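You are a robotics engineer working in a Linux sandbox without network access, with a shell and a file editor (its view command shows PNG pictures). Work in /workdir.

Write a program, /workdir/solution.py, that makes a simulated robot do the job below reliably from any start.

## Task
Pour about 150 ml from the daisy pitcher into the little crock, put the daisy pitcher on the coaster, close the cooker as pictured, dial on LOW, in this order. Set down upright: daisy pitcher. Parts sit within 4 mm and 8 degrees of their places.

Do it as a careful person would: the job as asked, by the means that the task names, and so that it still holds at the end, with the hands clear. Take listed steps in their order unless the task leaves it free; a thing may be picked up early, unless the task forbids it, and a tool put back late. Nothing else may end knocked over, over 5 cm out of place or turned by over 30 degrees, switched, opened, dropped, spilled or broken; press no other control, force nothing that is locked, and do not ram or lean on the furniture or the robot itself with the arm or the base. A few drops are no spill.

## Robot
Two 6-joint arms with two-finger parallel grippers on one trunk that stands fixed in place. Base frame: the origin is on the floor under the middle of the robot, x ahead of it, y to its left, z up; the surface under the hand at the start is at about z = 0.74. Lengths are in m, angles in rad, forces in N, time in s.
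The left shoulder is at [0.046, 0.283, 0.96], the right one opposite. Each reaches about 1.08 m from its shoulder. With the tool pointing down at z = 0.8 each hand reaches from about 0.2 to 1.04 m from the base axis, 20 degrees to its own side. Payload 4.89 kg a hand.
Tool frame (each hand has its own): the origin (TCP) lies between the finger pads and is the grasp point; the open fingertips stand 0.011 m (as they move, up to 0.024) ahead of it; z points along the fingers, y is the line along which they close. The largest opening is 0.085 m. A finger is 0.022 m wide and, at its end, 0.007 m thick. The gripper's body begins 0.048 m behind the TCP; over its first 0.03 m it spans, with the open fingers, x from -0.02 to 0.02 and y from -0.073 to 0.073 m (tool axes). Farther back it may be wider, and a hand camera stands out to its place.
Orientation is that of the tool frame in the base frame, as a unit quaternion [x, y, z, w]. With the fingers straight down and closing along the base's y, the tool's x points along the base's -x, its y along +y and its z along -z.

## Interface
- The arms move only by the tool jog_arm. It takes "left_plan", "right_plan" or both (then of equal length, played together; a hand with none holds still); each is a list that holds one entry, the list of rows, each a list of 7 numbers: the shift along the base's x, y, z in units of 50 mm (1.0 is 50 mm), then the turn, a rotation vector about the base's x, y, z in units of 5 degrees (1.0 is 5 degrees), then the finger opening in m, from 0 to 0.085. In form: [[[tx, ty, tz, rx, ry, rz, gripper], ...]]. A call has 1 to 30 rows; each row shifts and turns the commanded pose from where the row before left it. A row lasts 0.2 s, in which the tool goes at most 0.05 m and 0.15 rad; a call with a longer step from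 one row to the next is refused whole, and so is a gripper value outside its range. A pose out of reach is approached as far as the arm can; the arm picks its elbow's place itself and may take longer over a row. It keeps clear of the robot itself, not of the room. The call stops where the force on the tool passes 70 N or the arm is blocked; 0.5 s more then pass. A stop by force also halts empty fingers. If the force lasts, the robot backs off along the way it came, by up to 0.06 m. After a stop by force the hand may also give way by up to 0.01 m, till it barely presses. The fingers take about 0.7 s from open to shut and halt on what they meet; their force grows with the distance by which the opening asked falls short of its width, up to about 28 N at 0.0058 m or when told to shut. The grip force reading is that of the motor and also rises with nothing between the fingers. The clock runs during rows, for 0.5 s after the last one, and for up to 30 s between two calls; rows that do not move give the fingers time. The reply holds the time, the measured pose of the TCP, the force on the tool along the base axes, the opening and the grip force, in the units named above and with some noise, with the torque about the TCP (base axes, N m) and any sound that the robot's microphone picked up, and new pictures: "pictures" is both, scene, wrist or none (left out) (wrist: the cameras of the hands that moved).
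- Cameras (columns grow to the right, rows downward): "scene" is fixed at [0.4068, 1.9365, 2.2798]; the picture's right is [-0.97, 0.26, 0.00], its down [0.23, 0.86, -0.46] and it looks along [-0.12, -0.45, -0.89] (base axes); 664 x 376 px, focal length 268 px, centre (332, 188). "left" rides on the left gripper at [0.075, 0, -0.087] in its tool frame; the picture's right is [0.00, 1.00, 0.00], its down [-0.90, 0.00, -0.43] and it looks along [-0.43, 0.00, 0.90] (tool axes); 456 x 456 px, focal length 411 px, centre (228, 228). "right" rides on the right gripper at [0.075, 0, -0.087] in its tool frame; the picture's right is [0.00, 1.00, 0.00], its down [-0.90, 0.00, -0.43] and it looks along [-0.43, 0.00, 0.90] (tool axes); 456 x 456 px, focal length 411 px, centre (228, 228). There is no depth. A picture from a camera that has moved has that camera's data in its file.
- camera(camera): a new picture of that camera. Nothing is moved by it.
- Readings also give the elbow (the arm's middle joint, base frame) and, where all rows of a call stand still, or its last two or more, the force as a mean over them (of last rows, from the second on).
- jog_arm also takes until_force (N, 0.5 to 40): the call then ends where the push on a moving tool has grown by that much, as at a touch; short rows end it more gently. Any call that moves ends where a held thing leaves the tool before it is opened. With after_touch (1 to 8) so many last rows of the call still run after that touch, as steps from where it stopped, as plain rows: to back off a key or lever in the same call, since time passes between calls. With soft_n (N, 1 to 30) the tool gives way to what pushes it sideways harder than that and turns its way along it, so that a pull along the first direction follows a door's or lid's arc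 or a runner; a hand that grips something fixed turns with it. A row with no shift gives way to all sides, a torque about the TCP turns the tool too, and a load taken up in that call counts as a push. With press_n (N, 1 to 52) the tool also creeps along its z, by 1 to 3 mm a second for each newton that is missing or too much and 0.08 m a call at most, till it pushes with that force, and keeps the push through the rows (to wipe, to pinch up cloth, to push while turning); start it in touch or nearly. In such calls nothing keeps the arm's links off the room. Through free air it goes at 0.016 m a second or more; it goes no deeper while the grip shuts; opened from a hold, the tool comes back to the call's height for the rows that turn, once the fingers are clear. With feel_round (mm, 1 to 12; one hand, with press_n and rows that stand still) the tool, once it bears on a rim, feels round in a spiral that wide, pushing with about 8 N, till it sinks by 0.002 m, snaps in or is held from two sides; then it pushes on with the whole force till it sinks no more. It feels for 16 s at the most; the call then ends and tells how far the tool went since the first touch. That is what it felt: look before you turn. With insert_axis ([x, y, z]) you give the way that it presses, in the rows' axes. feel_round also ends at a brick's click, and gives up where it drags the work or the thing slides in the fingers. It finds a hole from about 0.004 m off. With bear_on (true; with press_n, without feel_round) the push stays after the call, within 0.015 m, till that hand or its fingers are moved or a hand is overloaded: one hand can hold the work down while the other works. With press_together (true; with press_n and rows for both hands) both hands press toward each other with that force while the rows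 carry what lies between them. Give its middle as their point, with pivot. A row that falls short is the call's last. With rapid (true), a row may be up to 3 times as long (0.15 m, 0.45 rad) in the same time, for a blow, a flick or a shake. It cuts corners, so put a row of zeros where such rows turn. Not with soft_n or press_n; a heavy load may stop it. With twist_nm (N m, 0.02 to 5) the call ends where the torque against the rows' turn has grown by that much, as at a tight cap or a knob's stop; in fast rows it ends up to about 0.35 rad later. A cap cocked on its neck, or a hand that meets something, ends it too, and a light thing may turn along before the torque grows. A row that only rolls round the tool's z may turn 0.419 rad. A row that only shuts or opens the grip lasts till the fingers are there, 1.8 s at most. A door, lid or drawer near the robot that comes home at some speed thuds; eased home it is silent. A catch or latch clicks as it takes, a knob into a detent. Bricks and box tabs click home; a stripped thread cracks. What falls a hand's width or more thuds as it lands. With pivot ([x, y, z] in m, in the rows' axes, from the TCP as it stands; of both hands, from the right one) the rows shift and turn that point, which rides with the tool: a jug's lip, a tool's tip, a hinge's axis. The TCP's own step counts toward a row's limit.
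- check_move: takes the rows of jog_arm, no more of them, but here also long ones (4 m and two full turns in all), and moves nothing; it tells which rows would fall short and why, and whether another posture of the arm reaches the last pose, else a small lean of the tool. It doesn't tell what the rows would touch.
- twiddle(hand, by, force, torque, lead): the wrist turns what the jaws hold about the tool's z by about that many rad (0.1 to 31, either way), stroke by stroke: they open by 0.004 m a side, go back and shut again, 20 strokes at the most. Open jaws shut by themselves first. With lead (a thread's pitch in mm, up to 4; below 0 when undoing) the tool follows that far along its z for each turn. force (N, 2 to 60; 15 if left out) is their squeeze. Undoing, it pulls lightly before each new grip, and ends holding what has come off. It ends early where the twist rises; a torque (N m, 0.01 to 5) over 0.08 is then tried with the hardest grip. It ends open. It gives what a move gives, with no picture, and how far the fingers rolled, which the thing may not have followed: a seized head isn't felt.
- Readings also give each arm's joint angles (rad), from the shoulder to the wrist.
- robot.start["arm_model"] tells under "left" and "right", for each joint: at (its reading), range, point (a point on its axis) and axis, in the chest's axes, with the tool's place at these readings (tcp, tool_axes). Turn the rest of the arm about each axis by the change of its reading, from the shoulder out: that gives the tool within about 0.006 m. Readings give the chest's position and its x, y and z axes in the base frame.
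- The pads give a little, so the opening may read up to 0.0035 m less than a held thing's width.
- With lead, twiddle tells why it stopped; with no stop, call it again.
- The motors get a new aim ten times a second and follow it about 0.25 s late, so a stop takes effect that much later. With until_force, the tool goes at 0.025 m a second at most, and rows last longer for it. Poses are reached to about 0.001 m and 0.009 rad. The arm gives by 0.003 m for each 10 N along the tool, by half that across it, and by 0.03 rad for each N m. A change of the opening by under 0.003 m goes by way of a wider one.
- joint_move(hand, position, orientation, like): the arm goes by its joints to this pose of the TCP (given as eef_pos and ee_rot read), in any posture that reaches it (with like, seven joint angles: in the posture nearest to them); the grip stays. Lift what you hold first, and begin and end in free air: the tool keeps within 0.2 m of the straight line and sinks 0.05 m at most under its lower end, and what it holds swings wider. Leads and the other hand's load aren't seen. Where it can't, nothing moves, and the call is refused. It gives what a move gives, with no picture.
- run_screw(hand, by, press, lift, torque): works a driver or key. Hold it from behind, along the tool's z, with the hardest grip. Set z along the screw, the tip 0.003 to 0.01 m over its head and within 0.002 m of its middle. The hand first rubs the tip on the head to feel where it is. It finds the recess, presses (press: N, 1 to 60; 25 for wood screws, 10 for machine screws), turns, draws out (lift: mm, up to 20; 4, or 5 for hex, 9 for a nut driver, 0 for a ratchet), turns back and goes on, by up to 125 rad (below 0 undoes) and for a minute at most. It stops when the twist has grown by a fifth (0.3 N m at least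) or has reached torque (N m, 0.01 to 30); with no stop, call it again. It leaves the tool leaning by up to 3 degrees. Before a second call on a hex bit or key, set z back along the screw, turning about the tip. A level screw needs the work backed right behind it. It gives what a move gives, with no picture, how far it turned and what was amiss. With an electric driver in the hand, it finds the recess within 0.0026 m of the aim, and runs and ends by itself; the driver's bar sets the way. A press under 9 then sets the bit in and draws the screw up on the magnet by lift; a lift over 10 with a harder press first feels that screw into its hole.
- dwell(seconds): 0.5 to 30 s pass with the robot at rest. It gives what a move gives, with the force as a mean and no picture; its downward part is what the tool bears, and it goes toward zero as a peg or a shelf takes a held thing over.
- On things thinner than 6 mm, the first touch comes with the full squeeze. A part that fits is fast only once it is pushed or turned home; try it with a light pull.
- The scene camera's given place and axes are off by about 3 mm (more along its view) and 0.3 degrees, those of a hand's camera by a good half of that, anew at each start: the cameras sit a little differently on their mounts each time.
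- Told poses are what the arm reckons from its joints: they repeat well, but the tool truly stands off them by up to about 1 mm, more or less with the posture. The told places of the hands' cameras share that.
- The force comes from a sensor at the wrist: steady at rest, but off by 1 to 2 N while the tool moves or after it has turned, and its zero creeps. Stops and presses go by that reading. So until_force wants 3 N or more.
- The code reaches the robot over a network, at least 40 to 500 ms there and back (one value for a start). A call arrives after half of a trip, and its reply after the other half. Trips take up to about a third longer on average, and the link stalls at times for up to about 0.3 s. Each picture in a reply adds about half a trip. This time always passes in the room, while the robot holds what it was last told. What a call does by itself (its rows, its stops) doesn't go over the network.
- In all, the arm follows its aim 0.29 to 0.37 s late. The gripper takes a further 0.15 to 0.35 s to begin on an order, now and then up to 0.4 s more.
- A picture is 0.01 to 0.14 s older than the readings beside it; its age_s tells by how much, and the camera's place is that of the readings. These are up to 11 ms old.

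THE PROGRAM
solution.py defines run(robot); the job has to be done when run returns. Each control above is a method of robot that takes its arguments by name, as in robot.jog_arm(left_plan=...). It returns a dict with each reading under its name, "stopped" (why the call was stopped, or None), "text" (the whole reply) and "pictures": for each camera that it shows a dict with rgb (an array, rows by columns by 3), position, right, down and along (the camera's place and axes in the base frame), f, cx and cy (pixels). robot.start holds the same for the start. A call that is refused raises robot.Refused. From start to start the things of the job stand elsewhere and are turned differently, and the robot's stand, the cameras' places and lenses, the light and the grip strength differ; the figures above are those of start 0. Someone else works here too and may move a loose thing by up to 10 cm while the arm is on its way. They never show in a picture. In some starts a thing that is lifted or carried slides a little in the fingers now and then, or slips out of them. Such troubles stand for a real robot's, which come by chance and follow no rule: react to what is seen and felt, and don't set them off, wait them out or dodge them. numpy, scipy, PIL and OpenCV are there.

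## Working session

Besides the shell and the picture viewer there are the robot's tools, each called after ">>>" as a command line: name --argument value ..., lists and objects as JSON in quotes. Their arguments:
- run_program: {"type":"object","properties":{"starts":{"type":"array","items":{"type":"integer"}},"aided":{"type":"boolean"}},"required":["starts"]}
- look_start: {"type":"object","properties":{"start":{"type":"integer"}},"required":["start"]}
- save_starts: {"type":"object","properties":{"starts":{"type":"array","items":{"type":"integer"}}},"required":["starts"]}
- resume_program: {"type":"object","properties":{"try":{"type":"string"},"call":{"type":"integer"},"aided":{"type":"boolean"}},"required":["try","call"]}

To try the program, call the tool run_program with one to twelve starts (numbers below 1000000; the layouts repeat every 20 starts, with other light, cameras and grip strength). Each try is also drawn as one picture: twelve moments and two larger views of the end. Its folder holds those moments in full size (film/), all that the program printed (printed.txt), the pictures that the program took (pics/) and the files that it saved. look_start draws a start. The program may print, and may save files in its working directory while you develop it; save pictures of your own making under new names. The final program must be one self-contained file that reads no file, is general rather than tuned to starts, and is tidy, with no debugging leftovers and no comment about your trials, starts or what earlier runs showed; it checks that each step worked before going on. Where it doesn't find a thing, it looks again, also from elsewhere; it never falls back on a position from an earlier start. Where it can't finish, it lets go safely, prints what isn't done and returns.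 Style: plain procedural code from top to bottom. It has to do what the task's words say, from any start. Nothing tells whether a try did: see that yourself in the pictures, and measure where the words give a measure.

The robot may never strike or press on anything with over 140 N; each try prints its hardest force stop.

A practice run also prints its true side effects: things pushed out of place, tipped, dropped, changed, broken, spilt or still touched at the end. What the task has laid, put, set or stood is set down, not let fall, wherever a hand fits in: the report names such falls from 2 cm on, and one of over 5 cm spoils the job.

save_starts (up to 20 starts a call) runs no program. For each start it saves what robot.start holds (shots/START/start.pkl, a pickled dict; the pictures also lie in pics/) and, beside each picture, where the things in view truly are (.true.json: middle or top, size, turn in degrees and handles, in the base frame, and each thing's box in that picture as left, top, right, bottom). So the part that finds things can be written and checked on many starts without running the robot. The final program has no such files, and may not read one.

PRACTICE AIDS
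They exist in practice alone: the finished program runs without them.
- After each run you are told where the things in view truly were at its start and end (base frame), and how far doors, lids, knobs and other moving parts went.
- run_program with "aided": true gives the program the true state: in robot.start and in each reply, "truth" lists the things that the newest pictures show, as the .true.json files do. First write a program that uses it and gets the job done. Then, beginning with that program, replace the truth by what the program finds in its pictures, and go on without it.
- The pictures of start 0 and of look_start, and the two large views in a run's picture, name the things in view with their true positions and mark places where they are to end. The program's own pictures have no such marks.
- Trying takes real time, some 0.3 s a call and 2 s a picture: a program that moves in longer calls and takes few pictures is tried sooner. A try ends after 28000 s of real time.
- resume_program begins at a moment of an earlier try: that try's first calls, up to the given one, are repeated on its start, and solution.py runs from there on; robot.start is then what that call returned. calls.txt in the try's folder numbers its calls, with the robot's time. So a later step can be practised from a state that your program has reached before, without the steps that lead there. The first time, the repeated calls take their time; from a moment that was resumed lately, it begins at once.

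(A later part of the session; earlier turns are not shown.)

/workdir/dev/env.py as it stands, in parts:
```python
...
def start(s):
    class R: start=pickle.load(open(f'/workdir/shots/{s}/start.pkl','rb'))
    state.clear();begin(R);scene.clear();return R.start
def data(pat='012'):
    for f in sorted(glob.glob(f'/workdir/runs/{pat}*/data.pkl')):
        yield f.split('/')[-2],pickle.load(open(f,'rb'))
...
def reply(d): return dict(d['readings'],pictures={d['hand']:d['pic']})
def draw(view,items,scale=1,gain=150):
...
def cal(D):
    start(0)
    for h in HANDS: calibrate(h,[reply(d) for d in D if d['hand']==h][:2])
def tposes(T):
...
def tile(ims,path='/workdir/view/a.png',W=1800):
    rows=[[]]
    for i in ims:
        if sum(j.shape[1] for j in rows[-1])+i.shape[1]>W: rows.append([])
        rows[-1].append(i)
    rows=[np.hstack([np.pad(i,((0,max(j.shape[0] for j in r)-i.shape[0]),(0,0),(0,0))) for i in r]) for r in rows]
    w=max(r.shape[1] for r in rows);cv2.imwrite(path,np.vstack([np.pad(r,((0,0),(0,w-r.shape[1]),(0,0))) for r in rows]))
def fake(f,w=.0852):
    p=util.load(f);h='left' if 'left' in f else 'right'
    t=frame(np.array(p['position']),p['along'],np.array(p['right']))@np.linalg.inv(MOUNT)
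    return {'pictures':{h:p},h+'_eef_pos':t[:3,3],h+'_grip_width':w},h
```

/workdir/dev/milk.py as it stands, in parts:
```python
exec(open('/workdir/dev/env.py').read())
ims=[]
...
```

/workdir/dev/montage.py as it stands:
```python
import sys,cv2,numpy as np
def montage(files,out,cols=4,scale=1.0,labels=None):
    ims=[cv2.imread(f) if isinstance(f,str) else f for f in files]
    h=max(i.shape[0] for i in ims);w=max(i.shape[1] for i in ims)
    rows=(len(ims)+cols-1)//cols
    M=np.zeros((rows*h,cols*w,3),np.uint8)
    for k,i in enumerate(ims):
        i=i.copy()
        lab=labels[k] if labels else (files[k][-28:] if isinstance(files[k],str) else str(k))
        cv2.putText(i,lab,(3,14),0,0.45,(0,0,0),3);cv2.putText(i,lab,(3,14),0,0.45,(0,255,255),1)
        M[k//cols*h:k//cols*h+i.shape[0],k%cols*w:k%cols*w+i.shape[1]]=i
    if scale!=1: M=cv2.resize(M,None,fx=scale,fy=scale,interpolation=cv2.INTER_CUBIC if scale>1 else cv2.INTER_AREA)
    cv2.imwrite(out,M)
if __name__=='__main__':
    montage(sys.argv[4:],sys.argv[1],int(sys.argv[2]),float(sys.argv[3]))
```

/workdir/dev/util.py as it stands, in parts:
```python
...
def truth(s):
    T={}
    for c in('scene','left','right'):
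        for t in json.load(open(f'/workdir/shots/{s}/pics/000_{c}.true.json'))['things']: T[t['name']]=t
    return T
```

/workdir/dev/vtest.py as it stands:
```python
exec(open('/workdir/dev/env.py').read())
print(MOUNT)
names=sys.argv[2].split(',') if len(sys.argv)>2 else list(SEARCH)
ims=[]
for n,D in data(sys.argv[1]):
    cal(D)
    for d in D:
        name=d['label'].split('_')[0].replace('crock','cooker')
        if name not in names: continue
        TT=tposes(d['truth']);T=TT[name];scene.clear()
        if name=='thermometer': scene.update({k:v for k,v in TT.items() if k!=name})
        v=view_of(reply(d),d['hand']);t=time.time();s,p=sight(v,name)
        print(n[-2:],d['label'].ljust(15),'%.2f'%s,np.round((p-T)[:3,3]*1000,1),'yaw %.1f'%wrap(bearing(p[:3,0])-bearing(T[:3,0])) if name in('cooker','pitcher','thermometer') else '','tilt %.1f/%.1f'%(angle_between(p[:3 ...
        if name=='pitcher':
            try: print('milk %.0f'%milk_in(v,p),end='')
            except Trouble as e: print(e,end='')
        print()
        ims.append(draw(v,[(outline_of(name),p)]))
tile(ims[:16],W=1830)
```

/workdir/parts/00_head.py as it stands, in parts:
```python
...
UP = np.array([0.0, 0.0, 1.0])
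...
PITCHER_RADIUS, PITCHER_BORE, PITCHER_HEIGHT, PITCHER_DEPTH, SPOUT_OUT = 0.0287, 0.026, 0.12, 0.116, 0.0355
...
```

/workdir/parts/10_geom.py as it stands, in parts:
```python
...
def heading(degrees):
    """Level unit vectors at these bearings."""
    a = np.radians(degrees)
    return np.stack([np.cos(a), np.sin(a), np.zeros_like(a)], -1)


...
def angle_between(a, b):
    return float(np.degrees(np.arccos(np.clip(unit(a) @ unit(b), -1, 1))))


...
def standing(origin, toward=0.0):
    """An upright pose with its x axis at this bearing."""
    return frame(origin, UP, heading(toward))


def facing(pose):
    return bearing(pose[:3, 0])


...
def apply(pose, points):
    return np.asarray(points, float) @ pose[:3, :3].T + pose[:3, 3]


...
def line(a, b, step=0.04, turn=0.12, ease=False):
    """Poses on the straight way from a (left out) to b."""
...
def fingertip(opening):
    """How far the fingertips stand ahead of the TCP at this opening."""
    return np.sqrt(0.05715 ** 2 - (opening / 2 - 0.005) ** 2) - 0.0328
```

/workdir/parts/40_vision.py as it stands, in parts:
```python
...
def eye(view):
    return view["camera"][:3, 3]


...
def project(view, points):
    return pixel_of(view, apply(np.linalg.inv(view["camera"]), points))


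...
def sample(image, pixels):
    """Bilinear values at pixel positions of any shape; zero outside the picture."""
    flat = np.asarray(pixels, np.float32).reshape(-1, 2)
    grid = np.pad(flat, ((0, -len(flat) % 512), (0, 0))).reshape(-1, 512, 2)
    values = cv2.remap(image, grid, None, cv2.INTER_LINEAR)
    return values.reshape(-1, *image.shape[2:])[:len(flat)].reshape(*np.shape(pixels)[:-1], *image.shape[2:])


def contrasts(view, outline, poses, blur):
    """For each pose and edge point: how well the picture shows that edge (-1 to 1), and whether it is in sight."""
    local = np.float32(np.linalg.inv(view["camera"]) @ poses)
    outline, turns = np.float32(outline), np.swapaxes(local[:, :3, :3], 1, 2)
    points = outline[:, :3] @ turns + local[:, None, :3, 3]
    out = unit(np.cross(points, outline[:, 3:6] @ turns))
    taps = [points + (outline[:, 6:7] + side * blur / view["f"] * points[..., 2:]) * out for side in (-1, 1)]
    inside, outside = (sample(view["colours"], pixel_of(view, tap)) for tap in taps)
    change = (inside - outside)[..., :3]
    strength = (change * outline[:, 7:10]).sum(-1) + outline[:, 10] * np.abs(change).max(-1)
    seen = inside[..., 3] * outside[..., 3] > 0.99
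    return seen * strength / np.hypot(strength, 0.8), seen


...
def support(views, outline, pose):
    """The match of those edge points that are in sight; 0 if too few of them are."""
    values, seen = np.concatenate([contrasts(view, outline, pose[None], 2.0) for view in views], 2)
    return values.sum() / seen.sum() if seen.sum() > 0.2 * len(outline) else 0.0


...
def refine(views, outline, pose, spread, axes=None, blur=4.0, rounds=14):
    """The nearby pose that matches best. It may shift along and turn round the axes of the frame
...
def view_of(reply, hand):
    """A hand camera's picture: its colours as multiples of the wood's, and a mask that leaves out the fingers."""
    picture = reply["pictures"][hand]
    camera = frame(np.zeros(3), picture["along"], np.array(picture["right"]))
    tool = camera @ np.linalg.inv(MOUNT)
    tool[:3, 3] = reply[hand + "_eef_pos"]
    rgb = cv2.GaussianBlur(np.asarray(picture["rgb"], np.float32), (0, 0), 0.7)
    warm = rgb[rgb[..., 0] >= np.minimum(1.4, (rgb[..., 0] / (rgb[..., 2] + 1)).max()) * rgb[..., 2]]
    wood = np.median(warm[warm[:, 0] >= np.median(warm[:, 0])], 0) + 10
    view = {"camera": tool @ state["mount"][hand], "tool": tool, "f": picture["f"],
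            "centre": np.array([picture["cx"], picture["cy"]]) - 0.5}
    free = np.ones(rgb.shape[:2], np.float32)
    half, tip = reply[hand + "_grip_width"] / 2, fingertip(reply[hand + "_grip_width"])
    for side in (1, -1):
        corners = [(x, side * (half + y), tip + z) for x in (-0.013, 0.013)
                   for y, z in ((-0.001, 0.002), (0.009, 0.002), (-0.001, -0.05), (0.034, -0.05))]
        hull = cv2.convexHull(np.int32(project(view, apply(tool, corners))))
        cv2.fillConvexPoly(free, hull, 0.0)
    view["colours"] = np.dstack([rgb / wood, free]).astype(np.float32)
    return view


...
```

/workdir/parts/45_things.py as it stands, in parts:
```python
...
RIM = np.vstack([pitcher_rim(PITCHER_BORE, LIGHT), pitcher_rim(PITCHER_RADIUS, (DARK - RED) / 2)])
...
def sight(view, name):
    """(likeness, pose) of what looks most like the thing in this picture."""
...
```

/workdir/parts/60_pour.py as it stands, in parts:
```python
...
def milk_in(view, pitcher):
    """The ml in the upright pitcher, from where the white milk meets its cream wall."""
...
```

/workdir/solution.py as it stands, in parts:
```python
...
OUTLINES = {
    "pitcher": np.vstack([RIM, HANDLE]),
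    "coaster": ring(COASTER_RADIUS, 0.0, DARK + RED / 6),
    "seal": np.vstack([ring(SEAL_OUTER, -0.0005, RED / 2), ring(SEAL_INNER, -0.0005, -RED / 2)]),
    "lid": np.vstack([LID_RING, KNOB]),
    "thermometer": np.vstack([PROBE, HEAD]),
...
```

View /workdir/view/a.png

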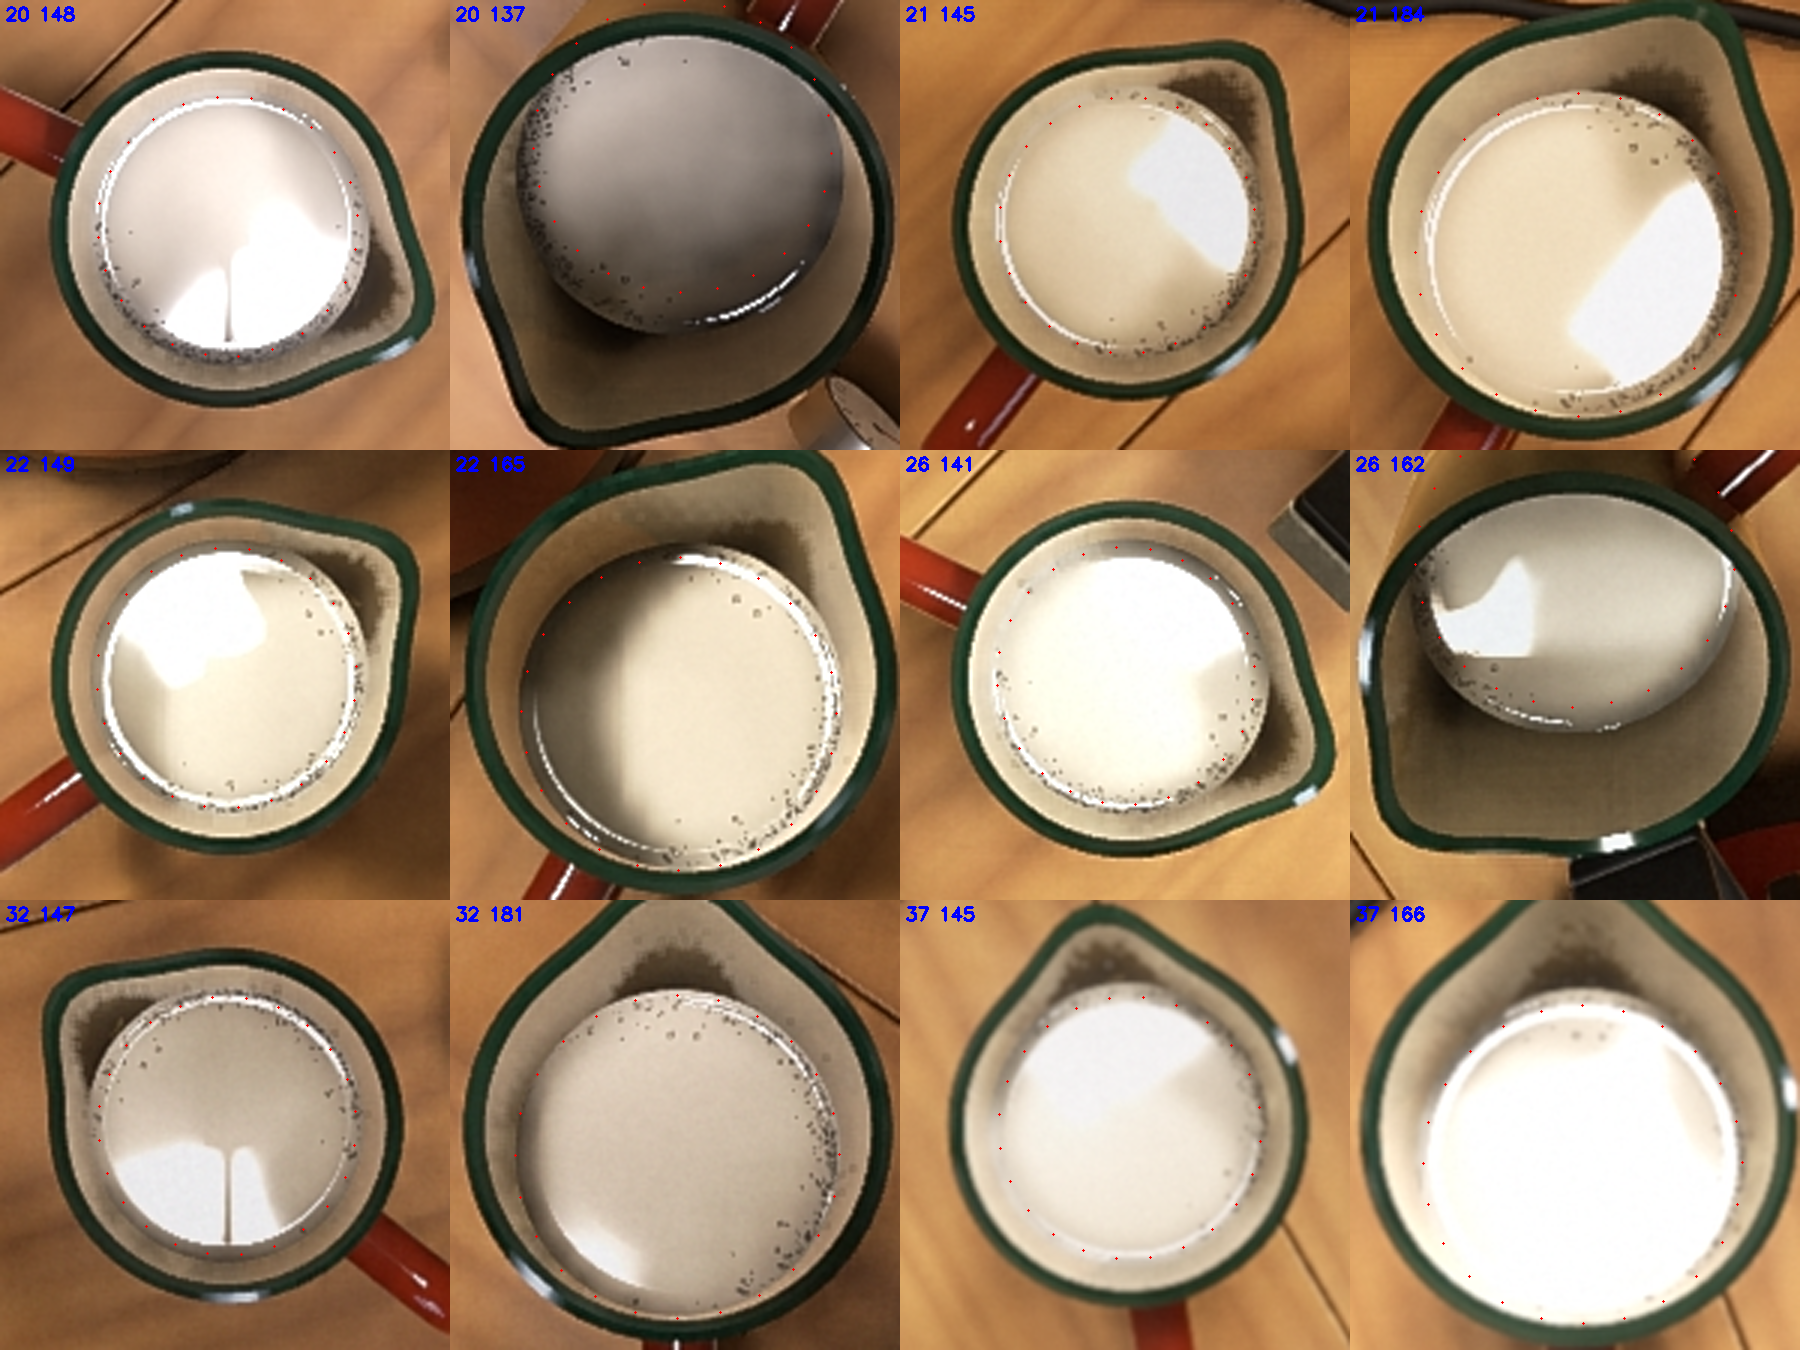

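```bash
cd /workdir && ls runs/006*/ runs/006*/pics | head -60; cat > dev/milk2.py <<'E'
exec(open('/workdir/dev/env.py').read())
ims=[]
def unwrap(v,p,rgb,label):
    az=np.arange(-180,180,.8);dep=np.arange(0,.116,.0004)
    L=PITCHER_BORE*heading(az)[None]-dep[:,None,None]*UP
    im=sample(rgb[...,::-1].astype(np.float32),project(v,apply(p,L))).astype(np.uint8).copy()
    for k in range(10,116,10): cv2.line(im,(0,int(k/.4)),(8,int(k/.4)),(0,0,255));cv2.putText(im,str(k),(10,int(k/.4)+4),0,.35,(0,0,255));cv2.line(im,(220,int(k/.4)),(228,int(k/.4)),(0,0,255))
    cv2.putText(im,label,(40,280),0,.5,(255,0,0),1)
    return im
if __name__=='__main__':
  for n,D in data(sys.argv[1]):
    cal(D)
    for d in D:
        if not d['label'].startswith('pitcher'): continue
        v=view_of(reply(d),d['hand']);s,p=sight(v,'pitcher')
        ims.append(unwrap(v,p,d['pic']['rgb'],n[-2:]+str(np.round(1000*apply(np.linalg.inv(p),eye(v))))))
  tile(ims,W=1830)
E
python3 dev/milk2.py 012
```

```text
runs/006_start3/:
calls.txt
film
film.png
pics
printed.txt
solution.py

runs/006_start3/pics:
000_left.json
000_left.png
000_right.json
000_right.png
000_scene.json
000_scene.png
005_left.json
005_left.png
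008_left.json
008_left.png
011_left.json
011_left.png
015_right.json
015_right.png
020_left.json
020_left.png
021_right.json
021_right.png
024_left.json
024_left.png
025_right.json
025_right.png
028_left.json
028_left.png
029_right.json
029_right.png
032_left.json
032_left.png
033_right.json
033_right.png
036_left.json
036_left.png
037_right.json
037_right.png
040_left.json
040_left.png
041_right.json
041_right.png
044_left.json
044_left.png
045_right.json
045_right.png
056_left.json
056_left.png
059_left.json
059_left.png
```

View /workdir/view/a.png

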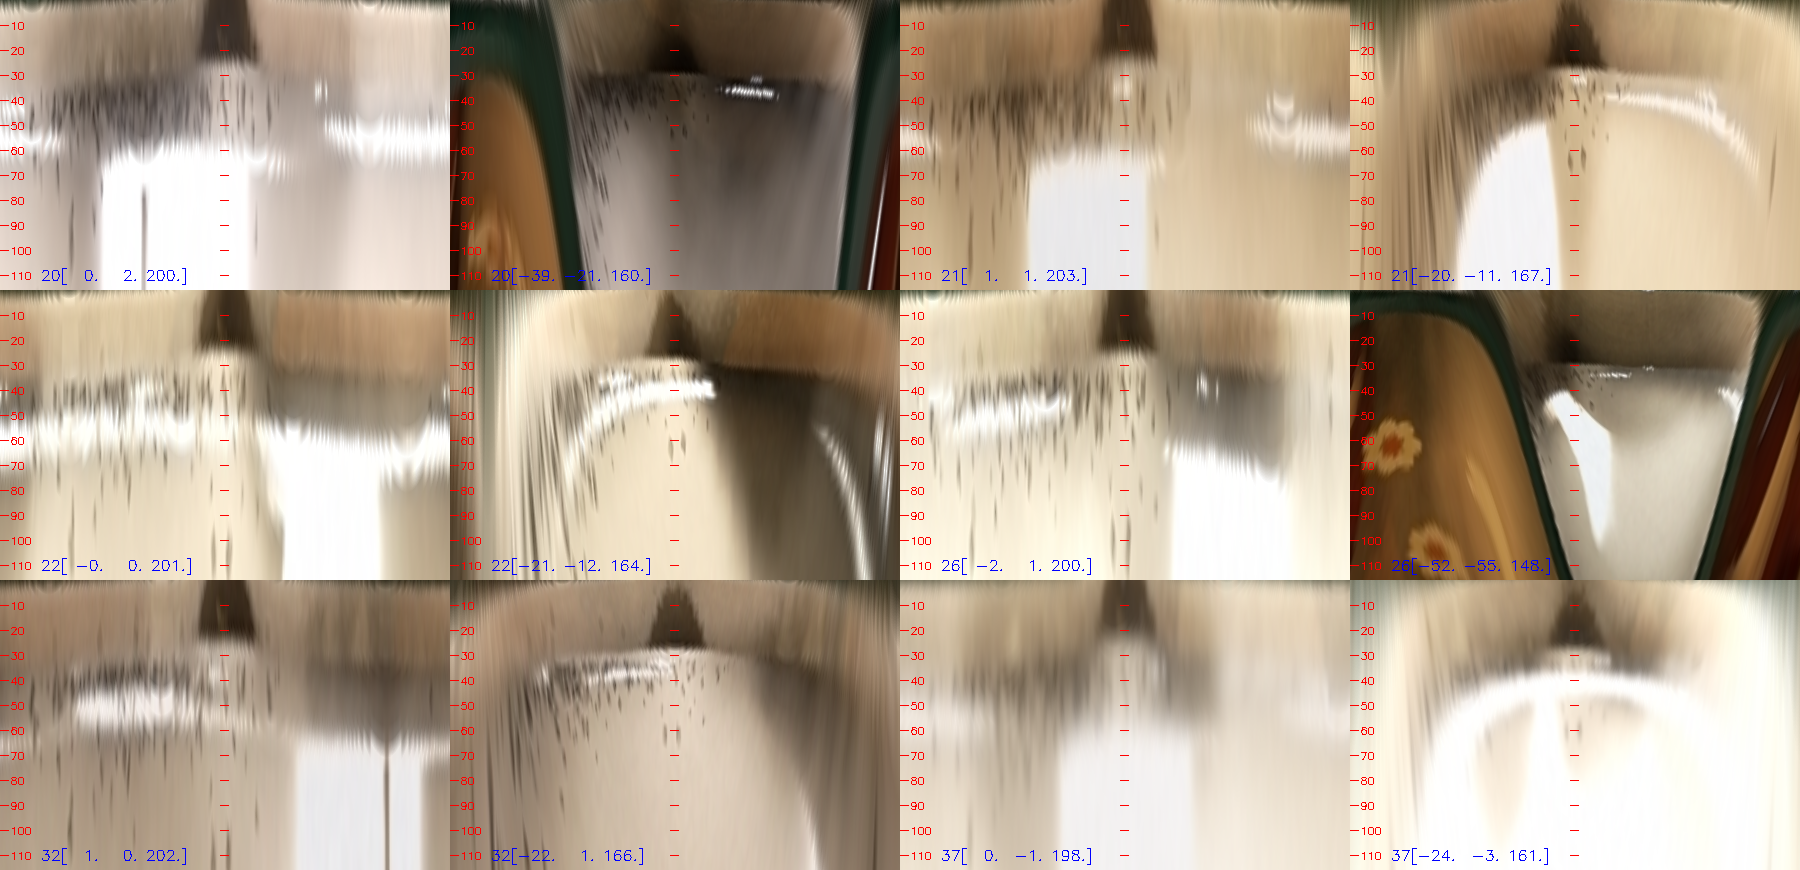

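```bash
cd /workdir && cat runs/006*/printed.txt | tail -30 | cut -c1-170; cat > dev/milk3.py <<'E'
__name__='x';exec(open('/workdir/dev/milk2.py').read())
start(3)
for f in ('008','011','056','059'):
    r,h=fake(f'/workdir/runs/006_start3/pics/{f}_left.png',.0564);v=view_of(r,h)
    tool=v['tool'];g=standing(tool[:3,3]+.028*UP,facing(tool))
    p=refine([v],RIM,g,(.004,.004,.004,2,2,4),blur=20,rounds=25);print(f,support([v],RIM,p),(p-g)[:3,3],angle_between(p[:3,2],UP))
    try: print(milk_in(v,p))
    except Trouble: pass
    ims+= [r['pictures'][h]['rgb'][...,::-1].copy(),draw(v,[(RIM,p)]),unwrap(v,p,r['pictures'][h]['rgb'],f+str(np.round(1000*apply(np.linalg.inv(p),eye(v)))))]
tile(ims,W=1400)
E
python3 dev/milk3.py
```

```text
 #4 14.2 left 4 [0.8221, 0.1652, 0.8321] F [0.3, -2.3, 0.9] T [0.35, 0.01, -0.07] w 0.0852 0.1  
 #5 16.5 left 4 [0.822, 0.1651, 0.8321] F [0.9, -2.9, 0.8] T [0.43, 0.09, -0.13] w 0.0564 30.9  
 #7 21.1 left 16 [0.8221, 0.1652, 0.984] F [-0.1, -2.4, -3.8] T [0.3, -0.03, -0.11] w 0.0564 30.9  
 #9 24.5 left 10 [0.6816, 0.0673, 0.9842] F [0.9, 1.0, -3.1] T [-0.17, 0.11, 0.07] w 0.0564 30.8  
 #10 30.1 right 23 [0.6877, -0.0455, 1.0075] F [-1.2, -3.0, -2.3] T [0.57, -0.12, -0.13] w 0.0852 0.0  
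 #12 32.0 left 3 [0.7297, 0.0699, 0.9888] F [-0.1, 0.7, -2.7] T [-0.15, -0.05, 0.03] w 0.0564 30.8  
 #13 38.9 left 30 [0.7406, 0.0693, 0.9751] F [-0.5, -0.2, -3.8] T [0.03, 0.0, 0.02] w 0.0564 30.8  
 #14 42.2 left 12 [0.7406, 0.0691, 0.9749] F [-0.9, -0.4, -4.2] T [0.05, -0.08, 0.03] w 0.0564 30.9  
30 [-0.98 -0.44 -4.35] {'name': 'daisy pitcher', 'centre': [0.772, 0.071, 0.956], 'size': [0.092, 0.058, 0.12], 'yaw': -177.0, 'tilt': 30, 'foot_top_z': [0.881, 1.031]} {
 #17 49.4 left 27 [0.7394, 0.0702, 0.9505] F [-1.5, -1.3, -4.3] T [0.17, -0.12, 0.06] w 0.0564 30.8  
45 [-1.32 -1.38 -4.73] {'name': 'daisy pitcher', 'centre': [0.774, 0.073, 0.94], 'size': [0.092, 0.058, 0.12], 'yaw': -176.0, 'tilt': 45, 'foot_top_z': [0.865, 1.015]} {'
 #20 55.6 left 22 [0.7386, 0.0703, 0.9429] F [-1.0, -1.0, -5.1] T [0.16, -0.15, 0.07] w 0.0564 30.7  
55 [-0.93 -1.33 -5.  ] {'name': 'daisy pitcher', 'centre': [0.775, 0.072, 0.939], 'size': [0.092, 0.058, 0.12], 'yaw': -176.0, 'tilt': 55, 'foot_top_z': [0.866, 1.011]} {
 #23 61.8 left 22 [0.7358, 0.0704, 0.9394] F [-0.6, -1.9, -4.8] T [0.25, -0.13, 0.17] w 0.0564 31.0  
65 [-0.77 -1.93 -5.21] {'name': 'daisy pitcher', 'centre': [0.772, 0.072, 0.942], 'size': [0.092, 0.058, 0.12], 'yaw': -177.0, 'tilt': 65, 'foot_top_z': [0.874, 1.009]} {
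 #26 67.3 left 19 [0.7327, 0.07, 0.9358] F [-1.2, -1.9, -5.4] T [0.24, -0.35, 0.2] w 0.0564 30.7  
72 [-1.17 -1.64 -5.26] {'name': 'daisy pitcher', 'centre': [0.769, 0.072, 0.943], 'size': [0.092, 0.058, 0.12], 'yaw': -176.0, 'tilt': 72, 'foot_top_z': [0.88, 1.005]} {'
 #29 72.5 left 17 [0.7309, 0.0698, 0.9352] F [-0.5, -2.1, -4.9] T [0.24, -0.28, 0.23] w 0.0564 30.3  
77 [-0.33 -1.77 -5.14] {'name': 'daisy pitcher', 'centre': [0.766, 0.072, 0.945], 'size': [0.092, 0.058, 0.12], 'yaw': -176.0, 'tilt': 77, 'foot_top_z': [0.886, 1.004]} {
 #32 79.7 left 27 [0.731, 0.0699, 0.9883] F [0.8, 0.8, -1.2] T [-0.15, 0.07, 0.05] w 0.0564 31.2  
[ 0.54  0.94 -0.71]
 #35 86.0 right 23 [0.4074, -0.5124, 1.2198] F [0.2, 1.6, 0.6] T [-0.22, 0.01, 0.02] w 0.0852 0.1  
 #36 87.6 left 3 [0.6805, 0.0666, 0.9843] F [0.8, 1.1, -2.1] T [-0.17, 0.09, 0.04] w 0.0564 30.4  
 #37 91.3 left 14 [0.7636, 0.3046, 0.9838] F [-0.2, 0.4, -1.2] T [-0.1, -0.09, 0.04] w 0.0564 30.5  
 #38 93.4 left 6 [0.7634, 0.3037, 0.8496] F [-0.2, 0.5, -1.2] T [-0.1, -0.07, 0.04] w 0.0564 31.0  
 #39 96.0 left 9 [0.7635, 0.3038, 0.8381] F [1.3, 0.2, -1.4] T [0.0, 0.13, 0.02] w 0.0564 30.7 stopped in row 9 (left hand): the force on the tool changed by as much as w
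[0.7634 0.3041 0.8381]
 #40 98.4 left 4 [0.7634, 0.3037, 0.8381] F [0.7, 0.1, 0.5] T [0.0, 0.05, 0.01] w 0.0852 0.1  
 #41 100.1 left 4 [0.794, 0.3054, 0.9227] F [0.7, 0.7, 0.0] T [-0.08, 0.08, 0.01] w 0.0852 0.1  
 #43 105.4 left 19 [0.6513, 0.0976, 0.9874] F [-0.3, 4.2, -1.5] T [-0.58, -0.08, -0.06] w 0.0852 0.0  
008 0.63119113 [ 0.0007  0.0011 -0.0015] 1.2822184570931792
177.3303389245294
011 0.6295464 [ 0.0009  0.0006 -0.0008] 1.4751805619956353
179.45405555835612
056 0.27347457 [-0.0045  0.0026  0.0022] 1.0469466088799457
059 0.4369682 [ 0.0036 -0.0102  0.008 ] 2.6548187712228835
```

View /workdir/view/a.png

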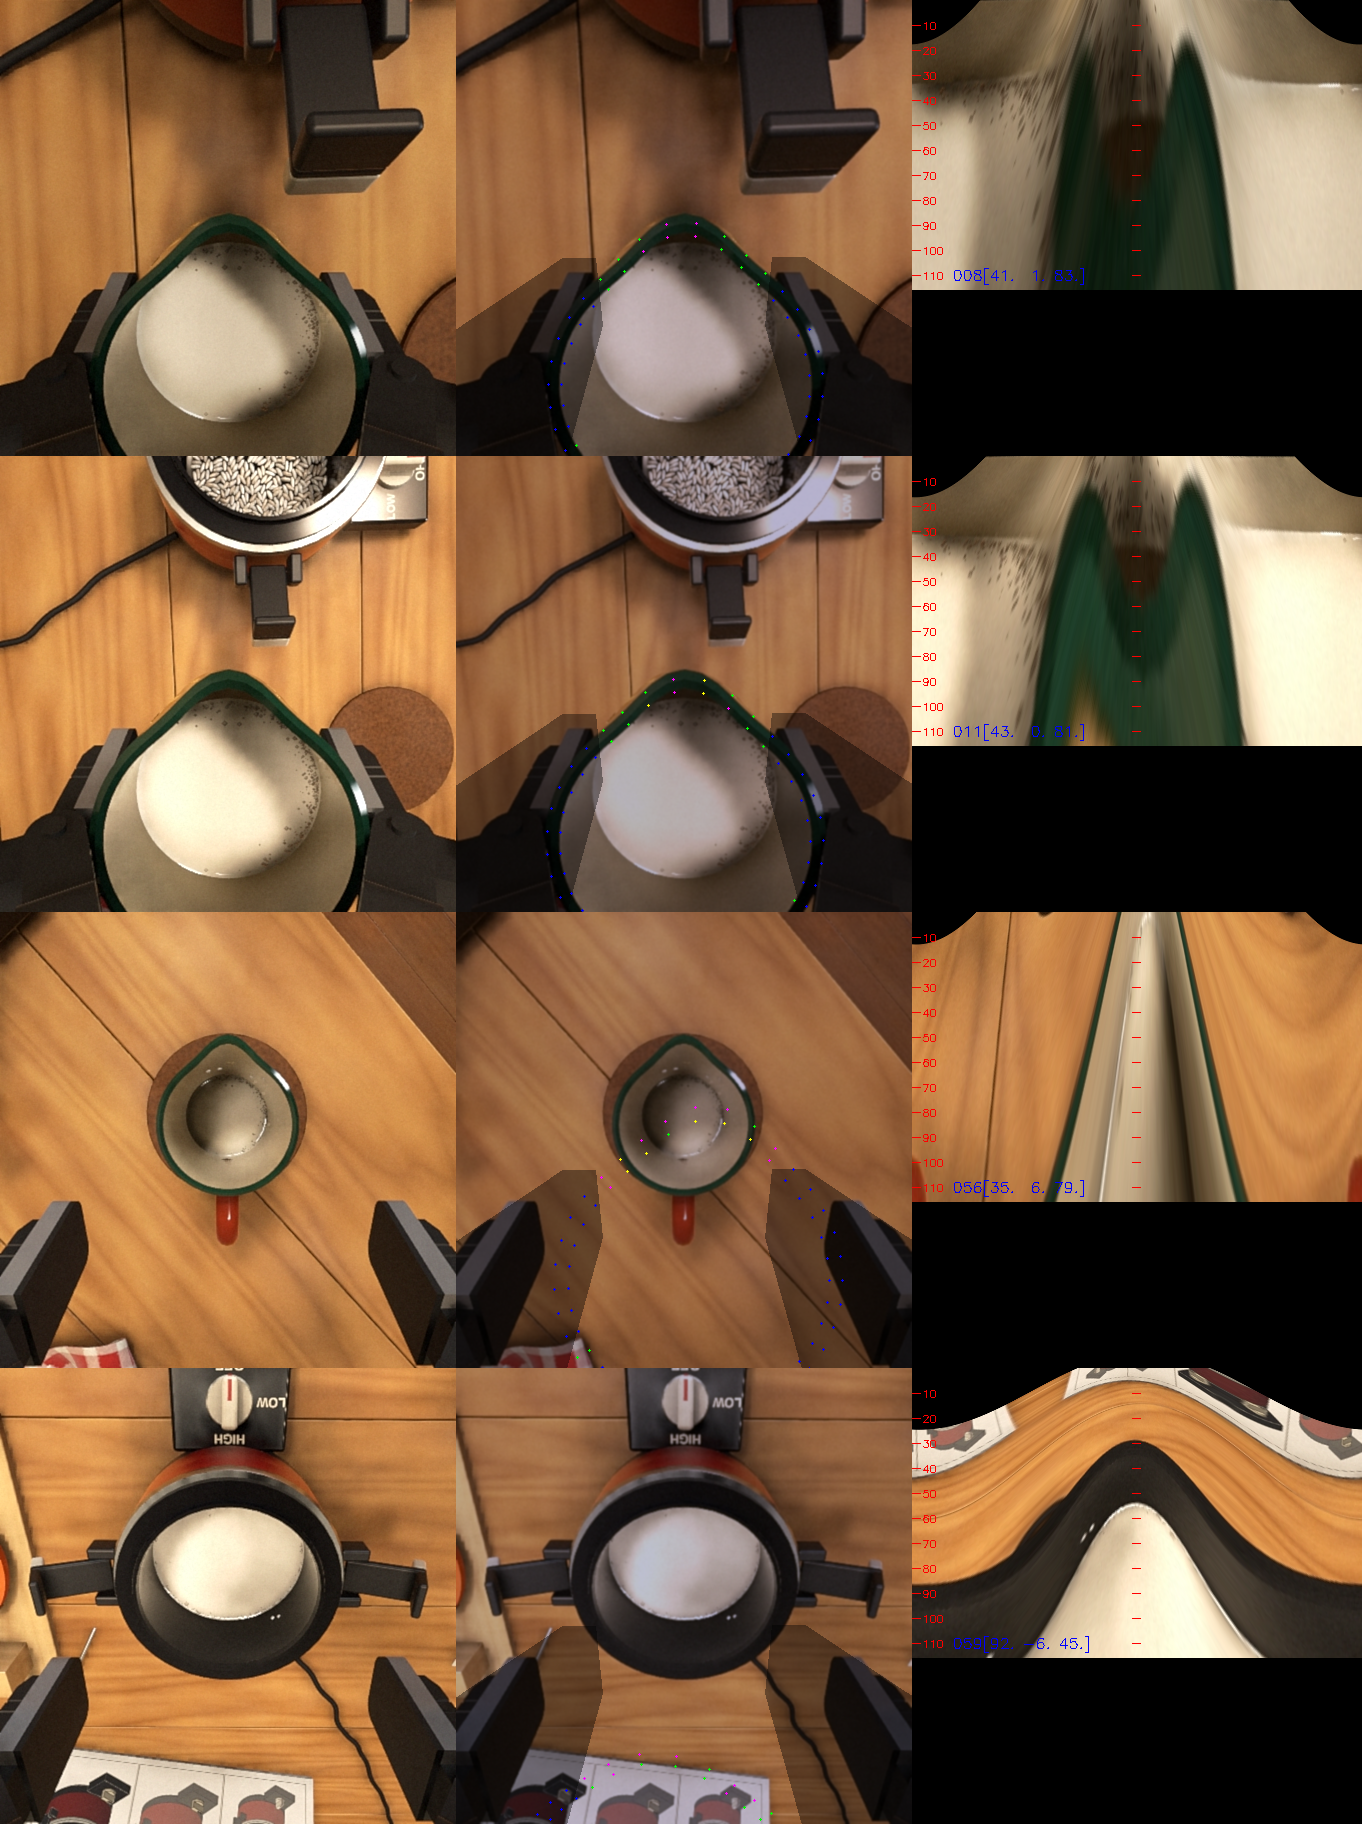

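```bash
cd /workdir && python3 - <<'E'
import re
def sub(f,a,b):
    s=open(f).read();assert s.count(a)==1,(f,a,s.count(a));open(f,'w').write(s.replace(a,b))
f='parts/40_vision.py'
sub(f,'''    seen = inside[..., 3] * outside[..., 3] > 0.99
''','''    between_fingers = np.abs(points[..., 0]) < view["opening"] / 2 + 0.003
    seen = np.minimum(inside[..., 3], outside[..., 3]) > np.where(between_fingers, 0.49, 0.99)
''')
sub(f,'''and a mask that leaves out the fingers."""''','''and a mask that is 1 but for 0.5 on the fingers."""''')
sub(f,'''"tool": tool, "f": picture["f"],''','''"tool": tool, "opening": reply[hand + "_grip_width"], "f": picture["f"],''')
sub(f,'''half, tip = reply[hand + "_grip_width"] / 2, fingertip(reply[hand + "_grip_width"])''','''half, tip = view["opening"] / 2, fingertip(view["opening"])''')
sub(f,'hull, 0.0)','hull, 0.5)')
E
cat > dev/sub.py <<'E'
def sub(f,a,b):
    f=__import__('glob').glob('/workdir/parts/'+f+'*')[0]
    s=open(f).read();assert s.count(a)==1,(f,a,s.count(a));open(f,'w').write(s.replace(a,b))
E
python3 dev/vtest.py 012 thermometer
```

```text
[[ 0.     -0.9026 -0.4305  0.075 ]
 [ 1.      0.      0.      0.    ]
 [ 0.     -0.4305  0.9026 -0.087 ]
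 [ 0.      0.      0.      1.    ]]
20 thermometer     0.64 [1.3 0.9 2.2] yaw -0.7 tilt 8.0/3.0 1.4s 
21 thermometer     0.77 [ 1.3 -1.2 -7.8] yaw -1.1 tilt 8.0/14.0 1.4s 
21 thermometer_off 0.76 [ 1.5 -1.6 -7.8] yaw -1.1 tilt 8.0/14.0 1.4s 
22 thermometer     0.86 [2.4 0.7 2.5] yaw -2.1 tilt 8.0/7.0 1.5s 
26 thermometer     0.71 [ 0.6 -0.  -8.3] yaw 0.8 tilt 8.0/9.0 1.5s 
32 thermometer     0.83 [-0.2 -0.8  2.6] yaw -0.0 tilt 8.0/8.0 1.4s 
37 thermometer     0.46 [  42.6 -109.5    2.6] yaw 6.3 tilt 8.0/8.0 1.4s 
37 thermometer_off 0.60 [-5.7 26.6  2.6] yaw 29.4 tilt 8.0/8.0 1.4s 
```

View /workdir/view/a.png

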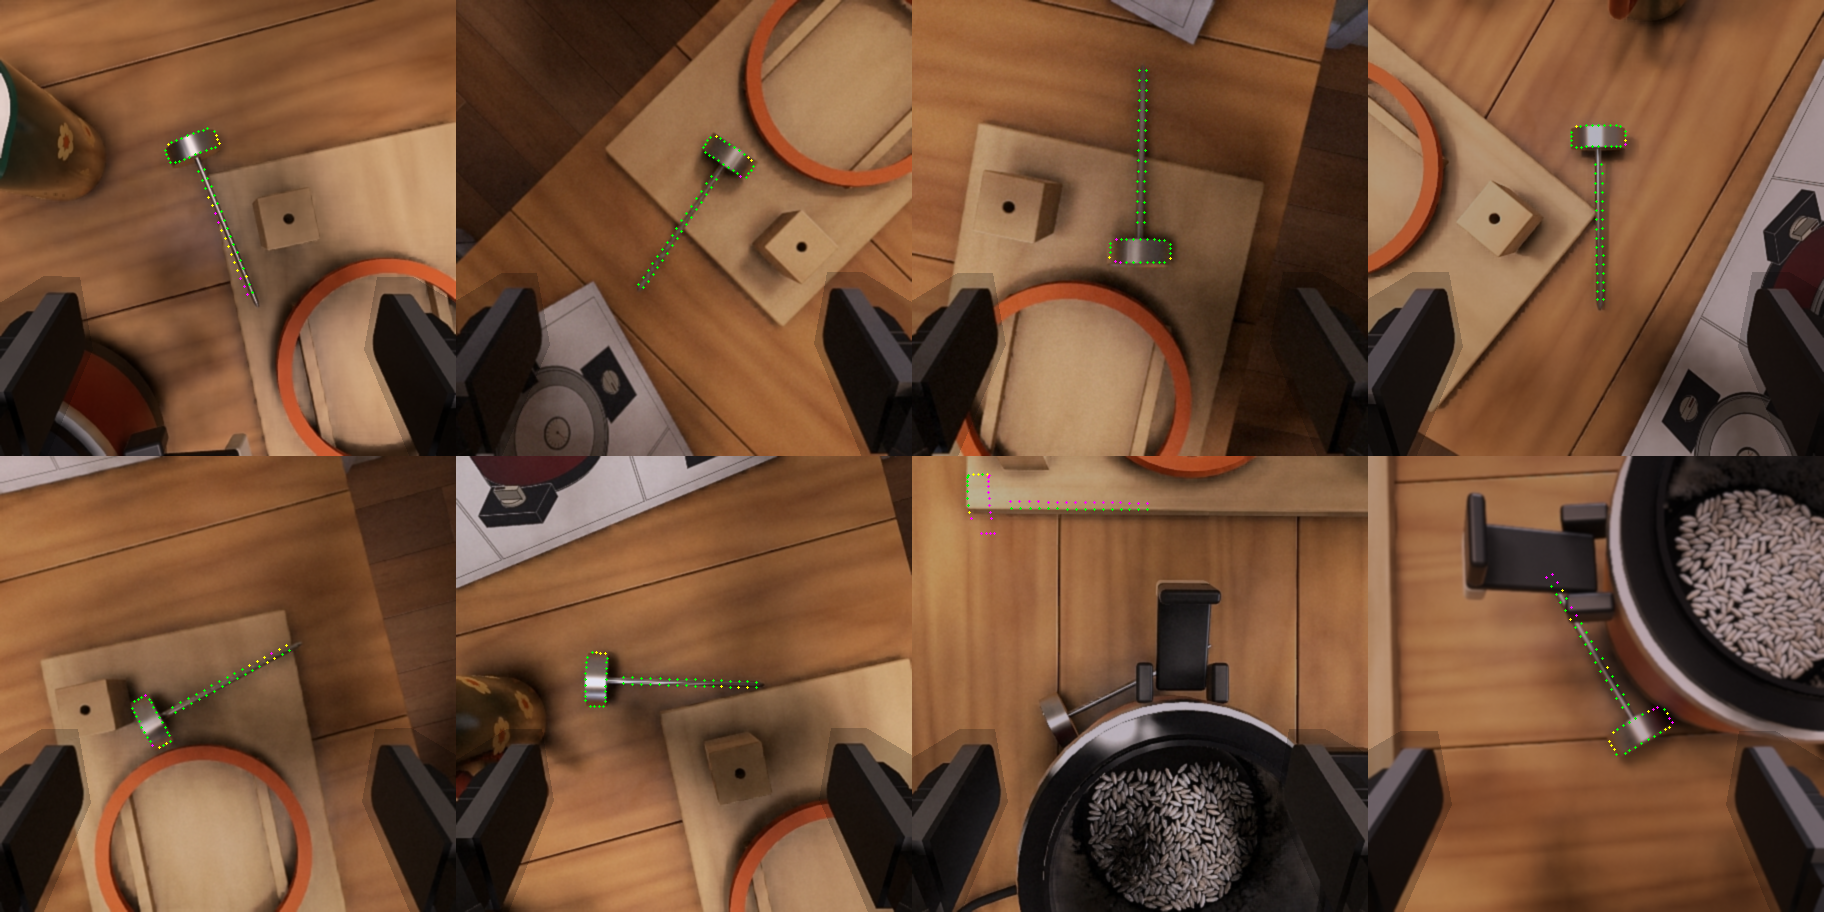

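```bash
cd /workdir && python3 - <<'E'
exec(open('/workdir/dev/env.py').read())
for n,D in data('012'):
    last=None
    for d in D:
        t=d['truth'].get('dial thermometer')
        k=(t['centre'],t['yaw'],t.get('tilt')) if t else None
        if k!=last: print(n,d['label'],d['readings']['clock'],k)
        last=k
E
tail -5 runs/012_start37/printed.txt | cut -c1-300; ls runs/012_start37/ runs/012_start37/pics; for s in 17 117; do python3 -c "
import sys;sys.path.insert(0,'dev');import util;print(util.truth($s).get('dial thermometer'))"; done
```

```text
012_start20 start 0.0 ([0.694, -0.08, 0.755], 52.0, 87)
012_start21 start 0.0 ([0.554, -0.424, 0.755], -123.0, 76)
012_start22 start 0.0 ([0.66, 0.183, 0.751], -147.0, 83)
012_start26 start 0.0 ([0.658, -0.208, 0.76], 148.0, 81)
012_start32 start 0.0 ([0.759, -0.232, 0.75], 118.0, 82)
012_start37 start 0.0 ([0.558, -0.052, 0.75], 87.0, 82)
runs/012_start37/:
calls.txt
data.pkl
film
film.png
pics
printed.txt
solution.py

runs/012_start37/pics:
000_left.json
000_left.png
000_right.json
000_right.png
000_scene.json
000_scene.png
002_right.json
002_right.png
005_left.json
005_left.png
009_left.json
009_left.png
011_left.json
011_left.png
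014_left.json
014_left.png
016_left.json
016_left.png
021_right.json
021_right.png
023_right.json
023_right.png
026_right.json
026_right.png
028_right.json
028_right.png
033_left.json
033_left.png
{'name': 'dial thermometer', 'centre': [0.558, -0.051, 0.75], 'size': [0.034, 0.034, 0.117], 'yaw': 87.0, 'tilt': 82, 'foot_top_z': [0.721, 0.779], 'box': [446, 25, 456, 58]}
{'name': 'dial thermometer', 'centre': [0.558, -0.052, 0.75], 'size': [0.034, 0.034, 0.117], 'yaw': 87.0, 'tilt': 82, 'foot_top_z': [0.721, 0.779], 'box': [347, 91, 393, 179]}
```

```bash
cd /workdir && tail -40 runs/012_start37/solution.py; cat runs/012_start37/calls.txt | cut -c1-150 | tail -25; python3 - <<'E'
exec(open('/workdir/dev/env.py').read())
for n,D in data('012_start37'):
    cal(D);ims=[]
    for d in D:
        v=view_of(reply(d),d['hand']);T=tposes(d['truth'])
        im=draw(v,[(OUTLINES['thermometer'],T['thermometer'])]);cv2.putText(im,d['label']+' %.0f'%d['readings']['clock'],(5,20),0,.6,(255,255,255),2);ims.append(im)
    tile(ims,W=1830)
E
```

```text
            n=heading(az+da)*np.cos(np.radians(el+de))+UP*np.sin(np.radians(el+de))
            c=turned(frame(target+dist*n,-n,heading(az+da+90.)),n,roll,target)
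            opts.append((abs(da)/90+abs(de)/20+abs(wrap(roll-180))/300,c@np.linalg.inv(MOUNT)))
    ch=cheapest(opts,lambda p:strain(h,[p],WIDE_OPEN,other=True))
    travel(h,ch[0]);return snap(h)
DATA=[]
def shot(h,label):
    r=state['robot'].camera(camera=h)
    DATA.append(dict(label=label,hand=h,pic=r['pictures'][h],readings={k:v for k,v in state['readings'].items() if k not in('pictures','truth')},truth=dict(TR),keys=list(r)))
def vw(h,target,dist,label,els=(90,80,70,60,50),low=0):
    opts=[];q0=joints_of(h)
    for el in els:
        for az in (np.arange(0.,360,30) if el<90 else [0.]):
            n=heading(az)*np.cos(np.radians(el))+UP*np.sin(np.radians(el))
            for roll in np.arange(0.,360,30):
                p=frame(target+dist*n,-n,heading(roll))@np.linalg.inv(MOUNT)
                if p[2,3]>low: opts.append((abs(els[0]-el)/10+np.abs(solve_joints(h,p)[0][0]-q0).max(),p))
    ch=cheapest(opts,lambda p:strain(h,[p],WIDE_OPEN,other=True))
    if ch is None: print('no view',label);return
    state['opening'][h]=WIDE_OPEN
    travel(h,ch[0]);shot(h,label)
def run(robot):
    global VERB;VERB=False
    robot=logwrap(robot);setup(robot)
    try:
        for h in HANDS: DATA.append(dict(label='start',hand=h,pic=robot.start['pictures'][h],readings={k:v for k,v in robot.start.items() if k not in('pictures','truth')},truth=dict(TR)))
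        for h,x,y in (('right',.68,-.25),('left',.75,.15)):
            vw(h,np.array([x,y,TABLE]),.56,'survey',low=1.12)
        from_truth(TR)
        park('right');h='left'
        vw(h,scene['crock'],.29,'crock');vw(h,scene['coaster'],.3,'coaster');vw(h,scene['pitcher'][:3,3],.2,'pitcher')
        h,side,lean=plan_pitcher_grip();g=pitcher_grip(side,lean)
        reach(h,shifted(g,-.09*g[:3,2]));shot(h,'pitcher_off')
        park('left');h='right'
        vw(h,scene['crock'],.29,'crock');vw(h,scene['seal'],.28,'seal');vw(h,scene['lid'],.24,'lid')
        vw(h,sum(scene['thermometer'])/2,.27,'thermometer')
        h,flip,lean=plan_thermometer();g=head_grip(*scene['thermometer'],flip,lean)
        reach(h,shifted(g,.1*UP));shot(h,'thermometer_off')
    except Trouble as e: print(e)
    finally: pickle.dump(DATA,open('data.pkl','wb'))
1 3.5 s jog_arm
2 3.6 s camera
3 8.4 s jog_arm
4 8.5 s camera
5 13.0 s jog_arm
6 16.1 s jog_arm
7 16.2 s camera
8 19.0 s jog_arm
9 19.1 s camera
10 22.1 s jog_arm
11 22.1 s camera
12 25.7 s jog_arm
13 25.8 s camera
14 30.1 s jog_arm
15 35.9 s jog_arm
16 35.9 s camera
17 39.1 s jog_arm
18 39.2 s camera
19 41.6 s jog_arm
20 41.7 s camera
21 45.1 s jog_arm
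22 45.2 s camera
23 51.8 s jog_arm
24 58.2 s jog_arm
25 58.3 s camera
```

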